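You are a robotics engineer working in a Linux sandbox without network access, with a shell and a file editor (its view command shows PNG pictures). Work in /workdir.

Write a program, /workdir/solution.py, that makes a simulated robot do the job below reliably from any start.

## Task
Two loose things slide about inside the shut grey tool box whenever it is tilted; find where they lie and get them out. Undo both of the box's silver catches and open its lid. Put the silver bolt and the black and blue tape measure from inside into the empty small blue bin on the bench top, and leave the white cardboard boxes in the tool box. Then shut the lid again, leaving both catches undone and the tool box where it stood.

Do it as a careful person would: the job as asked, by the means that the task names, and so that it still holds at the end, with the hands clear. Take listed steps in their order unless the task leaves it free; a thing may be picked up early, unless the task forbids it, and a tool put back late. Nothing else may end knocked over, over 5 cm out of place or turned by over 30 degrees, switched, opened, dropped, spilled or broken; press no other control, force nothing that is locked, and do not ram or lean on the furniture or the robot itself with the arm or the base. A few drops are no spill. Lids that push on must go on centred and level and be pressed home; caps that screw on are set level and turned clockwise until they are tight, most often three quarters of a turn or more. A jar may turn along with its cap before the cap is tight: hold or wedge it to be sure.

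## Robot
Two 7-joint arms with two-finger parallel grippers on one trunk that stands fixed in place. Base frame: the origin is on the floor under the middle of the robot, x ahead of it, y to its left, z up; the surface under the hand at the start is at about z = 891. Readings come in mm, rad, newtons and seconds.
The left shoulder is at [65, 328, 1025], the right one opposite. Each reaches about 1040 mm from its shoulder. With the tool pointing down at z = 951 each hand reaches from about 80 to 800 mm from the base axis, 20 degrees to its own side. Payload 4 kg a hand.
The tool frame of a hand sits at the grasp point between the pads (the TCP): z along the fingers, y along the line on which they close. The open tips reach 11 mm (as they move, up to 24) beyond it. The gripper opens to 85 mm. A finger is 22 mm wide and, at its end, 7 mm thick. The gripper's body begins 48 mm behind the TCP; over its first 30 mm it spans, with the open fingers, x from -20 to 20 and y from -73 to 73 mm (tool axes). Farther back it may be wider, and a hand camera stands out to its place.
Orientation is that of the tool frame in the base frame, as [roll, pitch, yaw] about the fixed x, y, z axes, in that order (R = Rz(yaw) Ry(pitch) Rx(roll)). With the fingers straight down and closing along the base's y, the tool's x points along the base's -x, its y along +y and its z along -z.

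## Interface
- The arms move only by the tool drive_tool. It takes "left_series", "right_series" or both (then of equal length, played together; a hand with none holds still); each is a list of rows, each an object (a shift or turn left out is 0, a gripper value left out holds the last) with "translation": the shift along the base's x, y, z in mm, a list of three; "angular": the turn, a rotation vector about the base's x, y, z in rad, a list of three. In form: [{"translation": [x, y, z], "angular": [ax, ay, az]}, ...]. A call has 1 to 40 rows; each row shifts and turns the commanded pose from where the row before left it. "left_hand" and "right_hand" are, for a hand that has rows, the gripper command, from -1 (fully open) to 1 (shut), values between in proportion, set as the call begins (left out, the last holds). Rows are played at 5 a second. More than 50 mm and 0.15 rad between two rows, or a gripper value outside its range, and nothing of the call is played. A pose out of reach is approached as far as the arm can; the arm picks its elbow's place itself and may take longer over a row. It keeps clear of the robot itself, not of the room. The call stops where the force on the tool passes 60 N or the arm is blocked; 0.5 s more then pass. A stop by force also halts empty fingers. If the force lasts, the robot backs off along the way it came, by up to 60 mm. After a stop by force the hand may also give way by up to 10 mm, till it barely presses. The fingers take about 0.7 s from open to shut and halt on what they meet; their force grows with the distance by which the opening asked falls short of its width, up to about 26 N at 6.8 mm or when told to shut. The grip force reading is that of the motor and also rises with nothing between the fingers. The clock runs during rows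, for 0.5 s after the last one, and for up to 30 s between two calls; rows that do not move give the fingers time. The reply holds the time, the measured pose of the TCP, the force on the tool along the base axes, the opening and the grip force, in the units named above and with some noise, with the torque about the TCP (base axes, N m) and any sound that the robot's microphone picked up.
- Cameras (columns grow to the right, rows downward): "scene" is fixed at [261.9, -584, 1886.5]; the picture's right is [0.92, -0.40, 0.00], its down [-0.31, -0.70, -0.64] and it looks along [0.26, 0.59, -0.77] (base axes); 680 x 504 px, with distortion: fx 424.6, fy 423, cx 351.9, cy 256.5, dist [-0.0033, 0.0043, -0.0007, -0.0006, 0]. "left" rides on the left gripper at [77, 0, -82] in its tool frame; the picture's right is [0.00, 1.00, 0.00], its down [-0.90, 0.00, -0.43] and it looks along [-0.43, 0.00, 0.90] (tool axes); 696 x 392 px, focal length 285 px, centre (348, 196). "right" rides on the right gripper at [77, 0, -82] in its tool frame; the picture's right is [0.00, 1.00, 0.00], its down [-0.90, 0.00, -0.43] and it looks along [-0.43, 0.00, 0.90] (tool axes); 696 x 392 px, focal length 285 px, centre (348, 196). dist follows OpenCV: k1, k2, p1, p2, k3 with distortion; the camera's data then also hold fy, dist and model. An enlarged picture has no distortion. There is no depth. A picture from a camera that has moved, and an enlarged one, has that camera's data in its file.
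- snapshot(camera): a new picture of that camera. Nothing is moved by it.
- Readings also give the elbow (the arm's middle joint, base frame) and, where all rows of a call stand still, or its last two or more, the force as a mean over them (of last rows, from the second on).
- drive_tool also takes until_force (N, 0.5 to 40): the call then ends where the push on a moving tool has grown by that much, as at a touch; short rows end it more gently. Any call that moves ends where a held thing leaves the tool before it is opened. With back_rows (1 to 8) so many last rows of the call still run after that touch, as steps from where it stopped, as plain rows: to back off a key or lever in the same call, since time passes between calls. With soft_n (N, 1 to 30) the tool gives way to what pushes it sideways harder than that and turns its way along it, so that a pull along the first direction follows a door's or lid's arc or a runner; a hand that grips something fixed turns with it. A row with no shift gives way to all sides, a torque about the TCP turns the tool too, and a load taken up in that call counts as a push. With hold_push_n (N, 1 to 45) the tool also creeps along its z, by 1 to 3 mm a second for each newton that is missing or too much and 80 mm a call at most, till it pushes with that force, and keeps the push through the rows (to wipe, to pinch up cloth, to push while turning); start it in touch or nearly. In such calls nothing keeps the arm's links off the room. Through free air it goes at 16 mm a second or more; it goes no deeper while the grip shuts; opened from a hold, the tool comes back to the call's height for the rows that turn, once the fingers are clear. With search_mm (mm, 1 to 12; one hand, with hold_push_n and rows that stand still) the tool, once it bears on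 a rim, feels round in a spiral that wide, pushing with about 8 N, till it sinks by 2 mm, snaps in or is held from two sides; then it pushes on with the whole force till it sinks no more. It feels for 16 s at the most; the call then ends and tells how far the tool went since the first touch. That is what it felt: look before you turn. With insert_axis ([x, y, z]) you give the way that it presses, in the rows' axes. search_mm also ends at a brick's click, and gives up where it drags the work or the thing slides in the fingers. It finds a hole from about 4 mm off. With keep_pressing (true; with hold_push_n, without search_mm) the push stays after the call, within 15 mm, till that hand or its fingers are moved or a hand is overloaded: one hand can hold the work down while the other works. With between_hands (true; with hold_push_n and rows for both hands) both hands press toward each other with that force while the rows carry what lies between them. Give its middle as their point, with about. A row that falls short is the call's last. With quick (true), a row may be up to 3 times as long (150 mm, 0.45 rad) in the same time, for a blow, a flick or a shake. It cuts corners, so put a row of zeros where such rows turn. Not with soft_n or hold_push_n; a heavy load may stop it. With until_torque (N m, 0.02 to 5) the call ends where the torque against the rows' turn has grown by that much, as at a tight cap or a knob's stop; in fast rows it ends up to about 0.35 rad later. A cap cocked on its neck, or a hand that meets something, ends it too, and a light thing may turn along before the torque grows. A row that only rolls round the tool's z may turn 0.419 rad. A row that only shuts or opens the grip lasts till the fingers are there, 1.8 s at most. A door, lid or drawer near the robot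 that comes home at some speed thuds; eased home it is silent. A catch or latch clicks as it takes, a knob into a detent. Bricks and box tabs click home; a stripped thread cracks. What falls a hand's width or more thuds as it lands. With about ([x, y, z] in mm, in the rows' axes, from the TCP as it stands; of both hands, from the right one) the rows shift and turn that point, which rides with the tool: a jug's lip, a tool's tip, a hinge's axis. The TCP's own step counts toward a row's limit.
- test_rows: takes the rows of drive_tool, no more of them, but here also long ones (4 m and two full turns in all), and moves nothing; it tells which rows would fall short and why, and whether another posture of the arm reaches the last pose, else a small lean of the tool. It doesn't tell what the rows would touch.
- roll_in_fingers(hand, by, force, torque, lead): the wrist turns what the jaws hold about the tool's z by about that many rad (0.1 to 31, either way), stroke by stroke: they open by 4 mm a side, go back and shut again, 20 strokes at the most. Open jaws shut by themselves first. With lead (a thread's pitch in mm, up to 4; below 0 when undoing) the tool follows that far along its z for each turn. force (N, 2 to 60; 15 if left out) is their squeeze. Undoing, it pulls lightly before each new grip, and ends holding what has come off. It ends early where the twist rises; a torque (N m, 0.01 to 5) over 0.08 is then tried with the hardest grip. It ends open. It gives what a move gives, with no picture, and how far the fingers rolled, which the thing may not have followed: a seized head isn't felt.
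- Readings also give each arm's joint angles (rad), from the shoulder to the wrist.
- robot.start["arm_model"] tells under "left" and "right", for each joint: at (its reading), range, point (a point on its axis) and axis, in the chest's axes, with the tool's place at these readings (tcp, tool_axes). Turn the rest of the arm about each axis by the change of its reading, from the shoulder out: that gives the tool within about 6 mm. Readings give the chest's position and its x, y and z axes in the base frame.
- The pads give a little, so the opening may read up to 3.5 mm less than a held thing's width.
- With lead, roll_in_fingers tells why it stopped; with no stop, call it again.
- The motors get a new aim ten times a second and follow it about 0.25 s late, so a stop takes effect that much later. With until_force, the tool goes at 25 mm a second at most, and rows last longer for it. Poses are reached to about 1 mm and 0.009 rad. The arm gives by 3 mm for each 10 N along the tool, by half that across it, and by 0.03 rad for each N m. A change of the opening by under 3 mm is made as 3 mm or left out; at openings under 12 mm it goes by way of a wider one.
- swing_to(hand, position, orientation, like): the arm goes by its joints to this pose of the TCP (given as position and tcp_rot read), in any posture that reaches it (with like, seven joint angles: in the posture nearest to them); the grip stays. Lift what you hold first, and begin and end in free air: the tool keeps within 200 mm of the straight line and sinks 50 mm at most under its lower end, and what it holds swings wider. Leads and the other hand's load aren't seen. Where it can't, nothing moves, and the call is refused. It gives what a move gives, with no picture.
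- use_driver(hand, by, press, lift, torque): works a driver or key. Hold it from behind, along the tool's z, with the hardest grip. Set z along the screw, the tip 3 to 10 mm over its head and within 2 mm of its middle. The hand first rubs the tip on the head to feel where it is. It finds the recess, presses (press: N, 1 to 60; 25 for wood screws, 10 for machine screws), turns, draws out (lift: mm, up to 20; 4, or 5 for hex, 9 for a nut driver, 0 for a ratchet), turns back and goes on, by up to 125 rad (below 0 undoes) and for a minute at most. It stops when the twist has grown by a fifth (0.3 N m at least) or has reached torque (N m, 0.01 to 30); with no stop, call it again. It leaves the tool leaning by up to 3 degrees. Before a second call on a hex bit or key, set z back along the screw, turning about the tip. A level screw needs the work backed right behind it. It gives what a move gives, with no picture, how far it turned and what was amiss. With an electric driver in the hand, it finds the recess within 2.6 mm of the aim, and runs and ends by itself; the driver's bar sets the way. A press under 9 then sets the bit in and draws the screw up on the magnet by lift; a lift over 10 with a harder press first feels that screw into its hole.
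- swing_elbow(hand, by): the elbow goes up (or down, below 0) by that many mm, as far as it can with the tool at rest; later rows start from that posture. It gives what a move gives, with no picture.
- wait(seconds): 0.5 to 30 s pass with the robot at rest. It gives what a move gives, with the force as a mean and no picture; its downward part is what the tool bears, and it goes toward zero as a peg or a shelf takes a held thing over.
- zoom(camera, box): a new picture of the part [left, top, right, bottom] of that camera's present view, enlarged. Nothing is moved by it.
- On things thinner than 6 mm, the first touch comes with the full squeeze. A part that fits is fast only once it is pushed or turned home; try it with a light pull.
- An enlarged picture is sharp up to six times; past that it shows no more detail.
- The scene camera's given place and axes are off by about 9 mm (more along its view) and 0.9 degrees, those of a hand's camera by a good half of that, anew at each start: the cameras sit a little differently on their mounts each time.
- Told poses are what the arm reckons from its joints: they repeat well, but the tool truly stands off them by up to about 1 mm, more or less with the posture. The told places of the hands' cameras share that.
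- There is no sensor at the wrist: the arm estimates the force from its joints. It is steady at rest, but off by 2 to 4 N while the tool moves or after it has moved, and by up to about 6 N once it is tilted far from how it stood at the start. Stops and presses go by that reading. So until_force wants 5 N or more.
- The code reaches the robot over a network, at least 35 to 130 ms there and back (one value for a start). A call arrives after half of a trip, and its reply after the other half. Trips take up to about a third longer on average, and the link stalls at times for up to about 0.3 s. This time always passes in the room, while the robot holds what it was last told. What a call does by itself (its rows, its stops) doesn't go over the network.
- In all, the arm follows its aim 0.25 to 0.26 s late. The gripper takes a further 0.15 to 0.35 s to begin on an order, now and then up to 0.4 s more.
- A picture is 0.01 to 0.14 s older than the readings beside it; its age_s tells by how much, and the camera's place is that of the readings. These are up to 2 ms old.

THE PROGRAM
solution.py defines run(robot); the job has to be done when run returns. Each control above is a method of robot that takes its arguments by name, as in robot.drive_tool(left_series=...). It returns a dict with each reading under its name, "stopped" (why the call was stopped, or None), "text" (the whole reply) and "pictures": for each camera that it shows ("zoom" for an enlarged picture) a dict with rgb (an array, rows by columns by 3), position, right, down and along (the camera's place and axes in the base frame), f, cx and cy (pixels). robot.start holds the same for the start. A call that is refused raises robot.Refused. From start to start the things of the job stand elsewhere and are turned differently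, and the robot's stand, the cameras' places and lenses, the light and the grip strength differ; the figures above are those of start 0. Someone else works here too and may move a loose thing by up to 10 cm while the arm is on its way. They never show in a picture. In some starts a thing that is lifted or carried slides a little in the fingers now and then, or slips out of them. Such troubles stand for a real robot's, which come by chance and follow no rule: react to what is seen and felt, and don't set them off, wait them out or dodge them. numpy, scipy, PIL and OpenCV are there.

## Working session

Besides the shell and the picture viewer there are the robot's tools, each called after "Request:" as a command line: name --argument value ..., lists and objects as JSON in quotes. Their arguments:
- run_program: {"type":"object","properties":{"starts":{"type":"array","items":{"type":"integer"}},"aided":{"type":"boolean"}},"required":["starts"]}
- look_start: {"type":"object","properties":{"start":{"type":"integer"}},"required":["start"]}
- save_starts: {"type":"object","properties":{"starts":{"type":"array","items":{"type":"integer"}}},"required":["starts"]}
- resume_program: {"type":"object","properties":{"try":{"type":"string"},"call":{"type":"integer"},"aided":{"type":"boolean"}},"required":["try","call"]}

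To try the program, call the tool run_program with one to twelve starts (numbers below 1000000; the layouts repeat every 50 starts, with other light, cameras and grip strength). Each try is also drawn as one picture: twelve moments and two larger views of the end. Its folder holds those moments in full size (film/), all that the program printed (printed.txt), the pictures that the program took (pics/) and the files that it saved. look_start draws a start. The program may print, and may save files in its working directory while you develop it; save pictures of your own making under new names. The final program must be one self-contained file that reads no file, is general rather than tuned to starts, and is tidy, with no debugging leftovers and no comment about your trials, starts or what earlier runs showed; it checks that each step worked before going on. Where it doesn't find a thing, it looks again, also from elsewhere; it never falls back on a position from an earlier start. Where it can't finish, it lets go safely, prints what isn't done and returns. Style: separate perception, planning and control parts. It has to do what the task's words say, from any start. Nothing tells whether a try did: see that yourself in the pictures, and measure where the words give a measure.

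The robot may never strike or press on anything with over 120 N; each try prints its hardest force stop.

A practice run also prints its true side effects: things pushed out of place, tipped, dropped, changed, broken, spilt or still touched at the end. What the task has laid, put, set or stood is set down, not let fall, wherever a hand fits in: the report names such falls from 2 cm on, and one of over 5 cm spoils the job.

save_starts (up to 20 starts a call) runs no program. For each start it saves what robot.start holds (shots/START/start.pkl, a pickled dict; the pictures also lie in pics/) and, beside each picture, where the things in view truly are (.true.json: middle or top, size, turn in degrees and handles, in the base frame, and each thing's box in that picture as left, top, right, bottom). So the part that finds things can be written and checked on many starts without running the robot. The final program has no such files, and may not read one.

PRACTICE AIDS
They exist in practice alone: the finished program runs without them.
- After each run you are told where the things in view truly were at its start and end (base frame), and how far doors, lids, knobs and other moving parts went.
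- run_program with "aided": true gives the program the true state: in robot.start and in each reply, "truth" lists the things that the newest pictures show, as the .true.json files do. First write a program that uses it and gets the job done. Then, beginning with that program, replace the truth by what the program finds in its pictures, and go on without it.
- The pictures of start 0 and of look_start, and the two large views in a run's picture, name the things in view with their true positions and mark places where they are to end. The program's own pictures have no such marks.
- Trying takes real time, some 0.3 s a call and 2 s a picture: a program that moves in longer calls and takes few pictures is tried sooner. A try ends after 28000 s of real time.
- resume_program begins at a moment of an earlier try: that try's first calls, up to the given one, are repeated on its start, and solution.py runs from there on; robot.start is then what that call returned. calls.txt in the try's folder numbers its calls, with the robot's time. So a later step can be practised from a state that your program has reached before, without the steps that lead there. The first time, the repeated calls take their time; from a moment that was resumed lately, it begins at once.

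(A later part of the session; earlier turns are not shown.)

```bash
cd /workdir && wc src/*.py && sed -n 1,420p src/d_control.py
```

```text
  316  1629 12285 src/a_geometry.py
  539  3193 25414 src/b_perception.py
  489  2979 23998 src/c_planning.py
  491  2184 22162 src/d_control.py
 1835  9985 83859 total


# ======================================================================================
# Control: the arms
# ======================================================================================

class Trouble(Exception):
    """A step did not work."""


class Impasse(Trouble):
    """A step cannot work as things stand."""


def needed(plan, reason):
    if plan is None:
        raise Trouble(reason)
    return plan


class Arm:
    """One arm with its gripper and camera. It keeps the commanded pose, from which rows count."""

    def __init__(self, robot, hand):
        self.robot, self.hand = robot, hand
        self._read(robot.start)
        self.aim = self.pose
        self.reach = Reach(robot.start, hand)
        self.camera = Camera(robot.start["pictures"][hand], self.pose)
        self.grasp = None

    def _read(self, reply):
        self.pose = shift(*reply[f"{self.hand}_position"])
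        self.pose[:3, :3] = Rotation.from_euler("xyz", reply[f"{self.hand}_tcp_rot"]).as_matrix()
        self.gap = reply[f"{self.hand}_finger_gap"]
        self.elbow_height = reply[f"{self.hand}_elbow"][2]

    def _rows(self, path):
        steps = map(step_between, [self.aim] + path, path)
        return [{"translation": move.tolist(), "angular": rotation.tolist()}
                for move, rotation in steps]

    def _drive(self, path, **options):
        reply = self.robot.drive_tool(**{f"{self.hand}_series": self._rows(path) + [{}]}, **options)
        self._read(reply)
        goal = path[-1] if path else self.aim
        distance, angle = apart(self.pose, goal)
        arrived = not reply["stopped"] and distance < 7 and angle < 3
        self.aim = goal if arrived else self.pose
        return arrived

    def follow(self, path, step=32.0, **options):
        """Moves through the poses; tells whether the tool got to the last one."""
        path = subdivide([self.aim] + path, step, 7.0)
        for first in range(0, len(path), 39):
            arrived = self._drive(path[first:first + 39], **options)
            if self.grasp and not self.holds(self.grasp):
                raise Trouble(f"the {self.grasp.name} slipped out of the fingers")
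            if not arrived:
                return False
        return True

    def is_at(self, pose):
        return is_near(self.aim, pose, 6, 2)

    def can_follow(self, path):
        rows = self._rows(path[::-(len(path) // 40 + 1)][::-1])
        reply = self.robot.test_rows(**{f"{self.hand}_series": rows})
        return f"{self.hand} hand would fall short" not in reply

    def swing(self, pose):
        """Goes to the pose by the joints, into the posture with the elbow up, if it can."""
        angles = Rotation.from_matrix(pose[:3, :3]).as_euler("xyz")
        with suppress(self.robot.Refused):
            self._read(self.robot.swing_to(hand=self.hand, position=place_of(pose).tolist(),
                                           orientation=angles.tolist(),
                                           like=self.reach.posture(pose).tolist()))
            self.aim = self.pose

    def raise_elbow(self):
        """Takes the elbow back up if it has drifted aside, where the plans leave no room for it."""
        sag = self.reach.elbow(self.pose)[2] - self.elbow_height
        if sag > 10:
            self._read(self.robot.swing_elbow(hand=self.hand, by=float(sag + 20)))

    def set_gap(self, gap):
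        self._drive([], **{f"{self.hand}_hand": float(np.clip(1 - 2 * gap / FULL_GAP, -1, 1))})

    def holds(self, grasp):
        return 0.6 * grasp.width < self.gap < grasp.width + 12

    def picture(self):
        return self.robot.snapshot(camera=self.hand)["pictures"][self.hand]

    def look(self):
        load = [self.grasp.load.corners()] if self.grasp else []
        return View(self.picture(), self.camera, hand_hulls(self.gap) + load)


# ======================================================================================
# Control: the job
# ======================================================================================

@dataclass
class Step:
    """A step of the job: how to see whether it is done, how to do it, how often to try, and
    whether it can wait till after the next step if it does not work."""
    name: str
    is_done: Callable
    act: Callable
    tries: int = 4
    can_wait: bool = False


class Job:
    TOUCH = 8.0                              # newtons at which a guarded move ends

    def __init__(self, robot):
        self.robot = robot
        self.arms = [Arm(robot, hand) for hand in ("left", "right")]
        self.main = self.active = self.arms[0]
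        self.world = World()
        self.box_at_first = None
        self.leads = {side: itertools.cycle((0, 4, -4, 15, 28)) for side in ToolBox.CATCH_SIDES}

    def steps(self):
        catches = [Step(f"undo the {side} catch", partial(self.is_undone, side),
                        partial(self.undo_catch, side), tries=6) for side in ToolBox.CATCH_SIDES]
        things = [Step(f"put the {name} into the bin", partial(self.is_in_bin, name),
                       partial(self.move, name), tries=14, can_wait=name == BOLT)
                  for name in (BOLT, TAPE)]
        return [Step("find the tool box and the bin", lambda: self.box_at_first, self.survey, tries=2),
                *catches,
                Step("open the lid", self.is_open, partial(self.swing_lid, ToolBox.LID_OPEN)),
                *things,
                Step("shut the lid", self.is_shut, partial(self.swing_lid, 0.0)),
                *[replace(step, name=f"see that the {side} catch is still undone")
                  for side, step in zip(ToolBox.CATCH_SIDES, catches)]]

    def carry_out(self, step):
        """Acts until a fresh look shows that the step is done."""
        reason = "it did not take effect"
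        for tries_left in range(step.tries, -1, -1):
            try:
                if step.is_done():
                    return
                if tries_left:
                    step.act()
            except (Trouble, self.robot.Refused) as trouble:
                print(f"While trying to {step.name}: {trouble}.")
                self.let_go()
                if isinstance(trouble, Impasse) and str(trouble) == reason:
                    break
                reason = str(trouble)
        raise Trouble(reason)

    # Getting about

    def route(self, arm, goal):
        obstacles = self.world.obstacles(but=arm.grasp and arm.grasp.name)
        return needed(plan_route(arm.reach, arm.aim, goal, laden(arm.gap, arm.grasp), obstacles),
                      f"there is no clear way for the {arm.hand} hand")

    def unwind(self, arm, perch):
        """Takes the hand up to a perch, where the arm has room to get into its usual posture."""
        arm.follow(self.route(arm, perch))
        if arm.pose[2, 3] > perch[2, 3] - 50:
            arm.swing(perch)
        if not arm.is_at(perch):
            raise Trouble(f"the {arm.hand} hand did not get up and out of the way")

    def travel(self, arm, goal, then=()):
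        """Takes the hand to the goal, in a posture from which it can go on as given."""
        if arm.is_at(goal):
            return
        perch = arm.reach.perch_toward(place_of(goal))
        if arm.is_at(arm.reach.parking()):
            arm.swing(perch)
        path = self.route(arm, goal)
        if not arm.can_follow(path + list(then)):
            self.unwind(arm, perch)
            path = self.route(arm, goal)
        aloft, descent = split_at_descent(path)
        if arm.follow(aloft):
            arm.raise_elbow()
            arm.follow(descent, until_force=2 * self.TOUCH)
        if not arm.is_at(goal):
            raise Trouble(f"the {arm.hand} hand did not get to where it was sent")

    def activate(self, arm):
        """Parks the other arm, so that this one has the bench to itself."""
        for other in self.arms:
            if other is not arm and not other.is_at(other.reach.parking()):
                self.unwind(other, other.reach.parking())
        self.active = arm

    def withdraw(self):
        self.let_go()
        self.travel(self.active, self.active.reach.perch(0))

    # Looking

    def watcher(self, place):
        """The arm to look at a place with: the one at work, unless the place is far from it."""
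        return min(self.arms, key=lambda arm: max(800, arm.reach.span_to(place)) - (arm is self.active))

    def look_at(self, arm, target, distance, heading, pitch):
        self.activate(arm)
        pose = plan_view(arm.reach, target, distance, heading, pitch, self.world.obstacles())
        self.travel(arm, needed(pose, f"the {arm.hand} hand has no room to look from"))
        return arm.look()

    def survey(self):
        """Finds the tool box and the bins from high up, and how the cameras sit on the hands."""
        world = self.world
        pictures = {arm: [arm.picture()] for arm in self.arms}
        for arm in self.arms:
            arm.follow([shift(z=max(0.0, BENCH_TOP + 380 - arm.aim[2, 3])) @ arm.aim])
        for heading in (0, 40, -30):
            for arm in self.arms[::1 if heading >= 0 else -1]:
                for pose in (arm.reach.lookout(heading), arm.reach.perch(heading)):
                    arm.swing(pose)
                    pictures[arm].append(arm.picture())
            if not all([calibrate(arm.camera, pictures[arm], arm.gap) for arm in self.arms]):
                continue
            views = [View(picture, arm.camera, hand_hulls(arm.gap))
                     for arm in self.arms for picture in pictures[arm][1:]]
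            world.box, world.bin, world.crate = (survey_for(kind, views) for kind in (ToolBox, Bin, Crate))
            if world.box and world.bin and world.crate:
                break
        needed(world.box and world.bin, "the pictures do not show both of them")
        self.main = min(self.arms, key=lambda arm: arm.reach.span_to(place_of(world.box.frame)))
        views.append(self.inspect_box())
        for arm in self.arms:
            own = [view for view in views if view.camera is arm.camera]
            fit(world.box if arm is self.main else world.bin, own, NARROW, tuned=arm.camera)
        self.box_at_first = world.box

    def inspect_box(self):
        """Finds the tool box and its lid anew, from the front; returns the view that showed it."""
        box = self.world.box
        target, pitch = ((-90, 0, 130), 38) if box.lid_angle < 60 else ((25, 0, 110), 26)
        for distance, askew in ((310, 0), (440, 0), (400, -30), (400, 30)):
            view = self.look_at(self.main, apply(box.frame, target), distance,
                                heading_of(box.frame) + askew, pitch)
            found = track(box, view, lid_play=1.0, roaming=True) or track_lid(box, view)
            if found and apart(found.frame, box.frame)[0] < 30:
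                self.world.move_vessel("box", found)
                return view
            box = found or box
        raise Trouble("the pictures do not show the tool box")

    def inspect_bin(self, arm):
        """Finds the small bin anew, from above."""
        frame = self.world.bin.frame
        heading = heading_of(frame) + np.copysign(90, frame[:3, 1] @ arm.aim[:3, 0])
        target = apply(frame, (0, 0, Bin.HEIGHT)) + apply(turn(Z, heading), (45, 0, 0))
        for distance, pitch in ((310, 22), (450, 22), (420, 40)):
            view = self.look_at(arm, target, distance, heading, pitch)
            found = track(self.world.bin, view, roaming=True)
            if found:
                return self.world.move_vessel("bin", found)
        raise Trouble("the pictures do not show the bin")

    def take_stock(self):
        """Looks at what lies in the open tool box."""
        world, view = self.world, self.inspect_box()
        world.cartons = find_cartons(view, world.box)
        world.things = {name: thing for name, thing in world.things.items()
                        if not world.box.holds(place_of(thing.pose))}
        for name in (TAPE, BOLT):
            if name not in world.things:
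                self.notice(name, view, world.box.floor())

    def notice(self, name, view, area):
        thing = find_thing(view, self.world, name, area)
        if thing:
            self.world.things[name] = thing
        return thing

    def look_for(self, name, arm, place, heading):
        target = in_plain_sight(place, self.world.fixtures())
        view = self.look_at(arm, target, 280, heading, 14)
        return self.notice(name, view, self.world.area_around(place, 115))

    def find(self, name):
        """Looks for a thing where it was last, then wherever else it can have got to."""
        world = self.world
        last = place_of(world.things[name].pose if name in world.things else world.box.frame)
        if world.box.holds(last):
            self.take_stock()
            if name in world.things:
                return world.things[name]
        for place in places_to_search(world, last):
            arm = self.watcher(place)
            with suppress(Trouble):
                if self.look_for(name, arm, place, heading_of(arm.aim)):
                    return world.things[name]
        raise Impasse(f"the pictures do not show the {name}")

    def is_undone(self, side):
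        view = self.inspect_box()
        self.world.catches[side] = catch_angle(self.world.box, side, view)
        return self.world.catches[side] >= 40

    def is_open(self):
        self.inspect_box()
        return self.world.box.lid_angle > 92

    def is_shut(self):
        self.inspect_box()
        return self.world.box.lid_angle < 1.0

    def is_in_bin(self, name):
        return self.world.bin.holds(place_of(self.find(name).pose))

    # Working the catches and the lid

    def swing_part(self, plan, width, locate, eased=0):
        """Pinches a part of the box by its sides, leads it along its arc, and lets it go. So many
        poses at both ends of the arc are taken slowly, and end at a resistance."""
        arm, opening = self.main, min(FULL_GAP, width + 22)
        arc = needed(plan(self.world.box), "it is out of reach")
        arm.set_gap(opening)
        self.travel(arm, backed_off(arc[0]), arc)
        self.world.box = needed(locate(self.world.box, arm.look()), "the tool box is not where it was")
        arc = needed(plan(self.world.box), "it is out of reach")
        if apart(backed_off(arc[0]), arm.aim)[0] > 25:
            raise Trouble("the tool box is not where it was")
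        try:
            if not arm.follow([backed_off(arc[0]), arc[0]], until_force=self.TOUCH + 2):
                raise Trouble("the fingers met something on their way in")
            arm.set_gap(width - 4.5)
            if abs(arm.gap - width) > 2.4:
                raise Trouble(f"the fingers shut to {arm.gap:.0f} mm instead of {width:.0f}")
            if not (arm.follow(arc[1:1 + eased], until_force=20)
                    and arm.follow(arc[1 + eased:len(arc) - eased])):
                raise Trouble("the hand did not get to the end of the arc")
            arm.follow(arc[len(arc) - eased:], step=2.0, until_force=12)
        finally:
            arm.set_gap(opening)
            arm.follow([backed_off(arm.aim)])

    def undo_catch(self, side):
        """After a pinch that failed, the fingers try farther along the arc, or less far."""
        start = self.world.catches[side] + next(self.leads[side])
        self.swing_part(lambda box: plan_catch(self.main.reach, box, side, start),
                        ToolBox.CATCH_WIDTH, track)

    def swing_lid(self, end):
        world, arm = self.world, self.main
        try:
            self.swing_part(lambda box: plan_lid(arm.reach, box, end), ToolBox.TAB_WIDTH,
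                            track if world.box.lid_angle < ToolBox.AJAR else track_lid, eased=2)
            world.box = replace(world.box, lid_angle=end)
        finally:
            if arm.pose[2, 3] > BENCH_TOP + ToolBox.TOP + 45:
                world.box = track_lid(world.box, arm.look()) or world.box

    # Moving the loose things

    def move(self, name):
        """Takes a thing a stage nearer to the bin, after a close look by the arm that is to do it."""
        world, viewpoints = self.world, {}
        while True:
            arms = {arm.reach: arm for arm in sorted(self.arms, key=lambda arm: arm is not self.active)}
            plan = plan_transfer(arms, world, name) or plan_drag(arms, world, name)
            place = place_of(world.things[name].pose)
            arm = arms[plan.reach] if plan else self.watcher(place)
            if arm in viewpoints:
                break
            heading = heading_of(plan.pose if plan else arm.aim)
            needed(self.look_for(name, arm, place, heading), f"the {name} is not where it was")
            viewpoints[arm] = arm.aim
        if plan is None:
            raise Impasse(f"no hand can get at the {name}")
        self.activate(arm)
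        if isinstance(plan, Drag):
            return self.drag(arm, plan)
        self.pick_up(arm, plan.grasp, viewpoints[arm])
        self.set_down(arm, plan.to_bin)
        if plan.to_bin:
            self.inspect_bin(self.watcher(place_of(arm.pose)))

    def drag(self, arm, drag):
        above, *rest = drag.path()
        self.world.misses.append(drag.pose)
        arm.set_gap(0)
        self.travel(arm, above, rest)
        arm.follow([backed_off(drag.pose, -10)], until_force=self.TOUCH - 2)
        if apart(arm.pose, drag.pose)[0] < 15:
            arm.follow([arm.aim] * 4 + [shift(*drag.slide) @ arm.aim], step=8.0, hold_push_n=self.TOUCH)
        arm.follow([arm.reach.eased(backed_off(arm.aim, 75))])

    def pick_up(self, arm, grasp, viewpoint):
        """If the thing cannot be made out from just above, it is looked at again from the viewpoint."""
        world, name = self.world, grasp.name
        arm.set_gap(grasp.opening)
        self.travel(arm, grasp.above, [grasp.pose])
        if not is_still_there(arm.look(), world, name):
            self.travel(arm, viewpoint)
            if not is_still_there(arm.look(), world, name):
                raise Trouble(f"the {name} is not where it was")
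            self.travel(arm, grasp.above, [grasp.pose])
        arm.follow([grasp.pose], until_force=self.TOUCH)
        arrived = apart(arm.pose, grasp.pose)[0] < 5
        if arrived:
            arm.set_gap(0)
        if not (arrived and arm.holds(grasp)):
            world.misses.append(grasp.pose)
            arm.set_gap(grasp.opening)
            arm.follow([grasp.above])
            raise Trouble(f"the fingers did not get hold of the {name}" if arrived else
                          f"the hand met something on its way to the {name}")
        arm.grasp, obstacles = grasp, world.obstacles(but=name)
        path = [plan_lift(arm.reach, grasp, obstacles)]
        if world.box.holds(place_of(world.things[name].pose)):
            path += plan_way_out(arm.reach, world.box, path[0], laden(arm.gap, grasp), obstacles) or []
        arm.follow(path)
```

```bash
cd /workdir && sed -n 420,491p src/d_control.py; sed -n 52,195p src/c_planning.py
```

```text
    def hover(self, arm, to_bin):
        """Carries the held thing over a free spot in the bin, or else on the bench; returns the
        way down to it."""
        world, name = self.world, arm.grasp.name
        for spots in [spots_in(world.bin)] * to_bin + [spots_between(world)]:
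            goal, _ = plan_set_down(arm.reach, arm.grasp, spots, world.obstacles(but=name))
            if goal is not None:
                way = way_down(arm.reach, goal)
                self.travel(arm, way[0], way[1:])
                return way
        raise Trouble(f"there is no room to set the {name} down")

    def set_down(self, arm, to_bin):
        """Lowers the held thing onto the floor of the bin, or else onto the bench, and frees it."""
        for attempt in range(3):
            way = self.hover(arm, to_bin)
            if to_bin:
                found = attempt == 0 and track(self.world.bin, arm.look(), least=0.75)
                if found:
                    self.world.move_vessel("bin", found)
                else:
                    self.inspect_bin(arm)
                way = self.hover(arm, to_bin)
            arm.follow(way[1:], until_force=self.TOUCH)
            if apart(arm.pose, way[-1])[0] < 15 + 8 * attempt:
                return self.release(arm)
            arm.follow([way[0]])
        raise Trouble(f"the {arm.grasp.name} met something on its way down")

    def release(self, arm):
        """Opens the fingers; the thing is taken to lie under them until it has been seen again."""
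        grasp, arm.grasp = arm.grasp, None
        arm.set_gap(release_gap(grasp))
        held = arm.pose @ grasp.load.pose
        height = self.world.ground(place_of(held)) + grasp.load.half[2]
        lying = planar(*place_of(held)[:2], heading_of(held), height)
        self.world.things[grasp.name] = Block(lying, grasp.load.half)

    def let_go(self):
        """Frees the working hand of what it may hold, without letting it fall."""
        arm = self.active
        with suppress(Trouble):
            if arm.grasp and arm.holds(arm.grasp):
                self.set_down(arm, to_bin=False)
        with suppress(Trouble):
            if arm.grasp and arm.holds(arm.grasp):
                arm.follow([shift(z=BENCH_TOP - arm.aim[2, 3]) @ arm.aim], until_force=self.TOUCH)
        if arm.grasp:
            self.release(arm)


def run(robot):
    job = Job(robot)
    steps = job.steps()
    while steps:
        try:
            job.carry_out(steps[0])
            steps.pop(0)
        except (Trouble, robot.Refused) as trouble:
            if not steps[0].can_wait:
                print(f"Stopped: {trouble}. Not done: {'; '.join(step.name for step in steps)}.")
                break
            steps.insert(1, replace(steps.pop(0), can_wait=False))
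    else:
        distance, angle = apart(job.box_at_first.frame, job.world.box.frame)
        print(f"All steps are done. The tool box stands {distance:.0f} mm and {angle:.0f} degrees "
              "from where it stood.")
    try:
        job.withdraw()
    except (Trouble, robot.Refused) as trouble:
        print(f"Not done: draw the hand back ({trouble}).")
                and np.abs(joints[[0, 4, 6]]).max() < self.WRIST_ROLL
                and self.side * self.sense * joints[0] < self.ACROSS)

    def elbow(self, pose):
        swivel, shoulder = self.posture(pose)[:2]
        upper_arm = spin(-Z * self.sense * swivel) @ spin(Y * shoulder)
        return self.shoulder + apply(upper_arm, self.upper_arm * Z)

    def serves(self, poses, obstacles):
        """Whether the arm reaches all of the poses, with room for its upper arm and forearm."""
        if not all(map(self.reaches, poses)):
            return False
        elbows = [self.elbow(pose) for pose in poses]
        wrists = [apply(pose, (0, 0, -self.tool)) for pose in poses]
        links = np.r_[np.linspace(self.shoulder, elbows, 12), np.linspace(elbows, wrists, 9)[:-2]]
        return all(block.distance(links).min() > self.LINK_ROOM for block in obstacles)

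    def eased(self, pose, pivot=None):
        """The pose, leant about the pivot toward the shoulder just as far as the arm needs."""
        if not self.strained(pose):
            return pose
        pivot = place_of(pose) if pivot is None else pivot
        outward = unit(pivot - self.shoulder)
        axis = unit(np.cross(pose[:3, 2], outward))
        low, high = 0.0, np.degrees(np.arccos(pose[:3, 2] @ outward))
        for _ in range(9):
            middle = (low + high) / 2
            if self.strained(about(pivot, turn(axis, middle)) @ pose):
                low = middle
            else:
                high = middle
        return about(pivot, turn(axis, high)) @ pose

    def heading_to(self, point):
        return np.degrees(np.arctan2(*(point - self.shoulder)[1::-1]))

    def span_to(self, point):
        return np.linalg.norm((point - self.shoulder)[:2])

    def perch(self, heading):
        """A pose high above the bench and close to the shoulder, from which the camera looks down."""
        return shift(*self.shoulder) @ turn(Z, heading) @ shift(320, 0, 330) @ pointing(0, 31)

    def perch_toward(self, point):
        return self.perch(np.clip(self.heading_to(point), -45, 45))

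    def lookout(self, heading):
        """A pose above the perch, from which the camera sees the far part of the bench."""
        return shift(*self.shoulder) @ turn(Z, heading) @ shift(400, 0, 500) @ pointing(0, 58)

    def parking(self):
        """The perch that leaves most room to the other arm."""
        return self.perch(65 * self.side)

    def viewpoint(self, target, distance, heading, pitch):
        """A pose in which the camera sees the target, above the finger tips in its picture."""
        sight = apply(turn(Y, -14), (0, 0, distance))
        pose = shift(*target) @ pointing(heading, pitch) @ shift(*-(CAMERA_PLACE + sight))
        return self.eased(pose, target)


def clearances(spheres, poses, obstacles):
    """The least distance between each obstacle and the spheres, carried through the poses."""
    centres, radii = spheres
    points = np.stack([apply(pose, centres) for pose in poses])
    return np.array([(block.distance(points) - radii).min() for block in obstacles])


def keeps_clear(spheres, path, obstacles, margin):
    """Whether the path keeps the margin from each obstacle, or as much of it as its ends do."""
    wanted = np.minimum(margin, clearances(spheres, [path[0], path[-1]], obstacles) - 3.0)
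    return np.all(clearances(spheres, path, obstacles) > wanted)


def lowest(spheres, pose):
    centres, radii = spheres
    return (apply(pose, centres)[:, 2] - radii).min()


def laden(gap, grasp):
    """The spheres of a hand, together with those of what it holds in the grasp, if there is one."""
    centres, radii = hand_spheres(gap)
    if grasp is None:
        return centres, radii
    more_centres, more_radii = grasp.load.spheres()
    return np.r_[centres, more_centres], np.r_[radii, more_radii]


def backed_off(pose, by=45.0):
    return pose @ shift(z=-by)


def raised(spheres, pose, lift=0.0):
    """The pose, raised till even a load that has slid to the finger tips passes over the small
    bin, and by the lift beyond that."""
    return shift(z=max(0.0, BENCH_TOP + Bin.HEIGHT + 62 + lift - lowest(spheres, pose))) @ pose


def crossing(reach, start, end, bend):
    """The way between two high poses, bent to its left by so much. The camera of the hand passes
    by the far side, since the wrist cannot turn it through the near side."""
    middle = subdivide([start, end], np.inf, apart(start, end)[1] / 1.9 + 1e-3)[0]
    middle[:3, 3] = (place_of(start) + place_of(end)) / 2
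    rolls = [(heading_of(pose) - reach.heading_to(place_of(pose)) + 180) % 360 - 180
             for pose in (start, middle, end)]
    if abs(rolls[1] - (rolls[0] + rolls[2]) / 2) > 90:
        heading = reach.heading_to(place_of(middle)) + (rolls[0] + rolls[2]) / 2
        middle = shift(*place_of(middle)) @ pointing(heading, 15)
    poses = [start] + subdivide([start, middle, end], 30, 6)
    left = unit(np.cross(Z, place_of(end) - place_of(start) + 1e-6))
    return [reach.eased(shift(*left * bend * np.sin(phase)) @ pose)
            for pose, phase in zip(poses, np.linspace(0, np.pi, len(poses)))]


def plan_route(reach, start, goal, spheres, obstacles):
    """A clear path within reach: straight up, across and straight down. Or None. From under
    something, the hand first backs out."""
    for back in (0, 40, 80, 140):
        outset = backed_off(start, back)
        rise = subdivide([start, outset, raised(spheres, outset)], 30, 6)
        if keeps_clear(spheres, [start] + [reach.eased(pose) for pose in rise], obstacles, 7.0):
            break
    for lift, bend in itertools.product((0, -20, -40, 80, 170), (0, 45, -45, 110, -110, 220, -220)):
        ends = [raised(spheres, pose, lift) for pose in (outset, goal)]
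        up = subdivide([start] + [outset] * (back > 0) + [ends[0]], 30, 6)[:-1]
        across = crossing(reach, *ends, bend)
        down = subdivide([ends[1], goal], 30, 6)[:-1]
        path = [*map(reach.eased, up), *across, *map(reach.eased, down), goal]
        if (reach.serves(path[1:], obstacles) and keeps_clear(spheres, across, obstacles, 18.0)
                and keeps_clear(spheres, [start] + path, obstacles, 7.0)):
            return path
    return None


def split_at_descent(path):
    """The path up to where it finally comes down among the things on the bench, and the rest."""
    heights, count = [pose[2, 3] - BENCH_TOP for pose in path], len(path)
    while count > 1 and heights[count - 1] < min(heights[count - 2] - 5, ToolBox.TOP + 50):
        count -= 1
    return path[:count], path[count:]


def plan_way_out(reach, box, start, spheres, obstacles):
    """The route straight out over the front of the tool box, or None. Nothing is carried over
```

```bash
cd /workdir && cat dev/lg.sh; dev/lg.sh runs/023_start533 126 145 260; cat dev/shim.py
```

```text
#!/bin/bash
# lg.sh run from to [width]
awk -v a=$2 -v b=$3 '$1+0>0{n=$1+0} n>=a && n<=b' $1/log.txt | sed "s/\([0-9]\)\.[0-9]\([],]\)/\1\2/g; s/ q \[[^]]*\]//; s/{'camera': //; s/; the commanded pose.*//; s/[']//g; s/carry_out.//; s/(small sto[^)]*),\?//; s/look_at.//; s/look.picture/PIC/;s/travel.follow/TRAVEL/" | cut -c1-${4:-170}
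127 is_shut/inspect_box/TRAVEL l t 277.1 [579, 149, 1197] F [0, -0, 0] gap 25.5 0.1 
128 is_shut/inspect_box/PIC left} [(bolt, [492, -251, 904], -96, 0),  (tape meas, [489, -327, 928], 85, 1)]
track ToolBox 0.81 [652.7 149] 0.4 104.7
129 swing_lid/swing_part/set_gap l t 278.8 [579, 149, 1197] F [0, -0, 0] gap 85.1 0.0 
131 swing_lid/swing_part/TRAVEL l t 281.7 [785, 150, 1271] F [0, -1, -1] gap 85.1 0.0 
132 swing_lid/swing_part/PIC left} [(bolt, [492, -251, 904], -96, 0),  (tape meas, [489, -327, 928], 85, 1)]
track ToolBox 0.83 [653.3 150. ] -0.1 103.6
133 swing_lid/swing_part/follow l t 285.0 [814, 150, 1240] F [-0, -2, -1] gap 85.1 0.0 
134 swing_lid/swing_part/set_gap l t 286.4 [814, 149, 1241] F [-0, -2, -0] gap 69.9 10.9 
135 swing_lid/swing_part/follow l t 288.1 [791, 149, 1246] F [1, -7, 0] gap 69.9 11.3 
136 swing_lid/swing_part/follow l t 295.1 [527, 151, 1053] F [0, -1, -3] gap 69.9 11.0 [stops so far: 1, the hardest at 60 N, stopped in row 32 (left hand): the force on the tool passed its limit at 60 N (the readings are from after the stop)
137 swing_lid/swing_part/set_gap l t 296.3 [527, 150, 1055] F [-0, -1, -1] gap 84.7 0.0 [heard: thud, stops so far: 1, the hardest at 60 N]
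138 swing_lid/swing_part/follow l t 297.5 [499, 150, 1090] F [0, -1, -2] gap 84.7 0.1 [stops so far: 1, the hardest at 60 N]
140 is_shut/inspect_box/TRAVEL l t 299.6 [580, 149, 1197] F [-0, -2, 0] gap 84.7 0.0 [stops so far: 1, the hardest at 60 N]
141 is_shut/inspect_box/PIC left} [(bolt, [492, -251, 904], -96, 0),  (tape meas, [489, -327, 928], 85, 1)]
track ToolBox 0.06 [653.6 152] 0.2 103.6
track ToolBox 0.19 [637.1 156. ] -0.7 103.6
track ToolBox 0.34 [541.3 107] 3.9 103.6
track ToolBox 0.9 [650.8 149] -0.6 0.2
143 is_undone/inspect_box/TRAVEL l t 303.3 [424, 151, 1193] F [0, -1, 0] gap 84.7 0.0 [stops so far: 1, the hardest at 60 N]
144 is_undone/inspect_box/PIC left} [(bolt, [492, -251, 904], -96, 0),  (tape meas, [489, -327, 928], 85, 1)]
track ToolBox 0.94 [650.8 149] -0.5 0.2
catch [0.5 0.6 0.5 0.5 0.6 0.6 0.5 0.4 0.5 0.5 0.3 0.5 0.7 0.7 0.8 0.9 1.  1.
145 is_undone/inspect_box/PIC left} [(bolt, [492, -251, 904], -96, 0),  (tape meas, [489, -327, 928], 85, 1)]
track ToolBox 0.96 [650.7 149] -0.5 0.3
catch [0.6 0.5 0.6 0.6 0.6 0.5 0.5 0.5 0.2 0.5 0.5 0.6 0.2 0.6 0.8 0.8 0.8 0.9


# ---------------- development shim: logs calls and keeps pictures ----------------
import pickle as _pk, sys as _sys, time as _time
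_LOG = [None]
def note(*a):
    if _LOG[0] is None: _LOG[0] = open('log.txt', 'w')
    print(*a, file=_LOG[0], flush=True)
class _Spy:
    def __init__(s, r):
        s.r = r; s.start = r.start; s.Refused = r.Refused; s.last = dict(r.start); s.n = 0; s.rec = []
        s.rec.append(('start', {}, r.start, ''))
    def __getattr__(s, name):
        def call(**k):
            f = _sys._getframe(1); st = []
            while f and f.f_code.co_name != 'run':
                if not f.f_code.co_name.startswith(('_', '<')): st.append(f.f_code.co_name)
                f = f.f_back
            where = '/'.join(st[::-1]); s.n += 1
            try: rep = getattr(s.r, name)(**k)
            except s.r.Refused as e:
                note(s.n, where, name, 'REFUSED', e); raise
            s.last.update({a: b for a, b in rep.items() if a not in ('pictures', 'truth')})
            h = k.get('hand') or ('left' if 'left_series' in k else 'right' if 'right_series' in k else None)
            if name in ('snapshot', 'zoom'):
                s.rec.append((name, k, {**s.last, **rep, 'n': s.n}, where))
                note(s.n, where, k, [(t['name'][:9], t['centre'], t.get('yaw'), t.get('tilt')) for t in rep.get('truth', []) if t['name'] in ('bolt', 'tape measure', 'small storage bin')] or '')
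            elif name == 'test_rows':
                if 'every row' not in rep['text']: note(s.n, where, rep['text'][:250])
            elif h:
                extra = [l for l in rep['text'].split('\n') if not l.startswith(('left_', 'right_', 'chest', 'clock')) and 'joints allow' not in l]
                note(s.n, where, h[0], 't', rep['clock'], rep[h + '_position'], 'F', rep[h + '_ft_force'], 'gap', rep[h + '_finger_gap'], rep[h + '_finger_force'], 'q', [round(q, 2) for q in rep[h + '_joint angles']], extra or '')
            return rep
        return call
_run = run
def run(robot):
    spy = _Spy(robot)
    try: _run(spy)
    finally: _pk.dump(spy.rec, open('rec.pkl', 'wb'))
```

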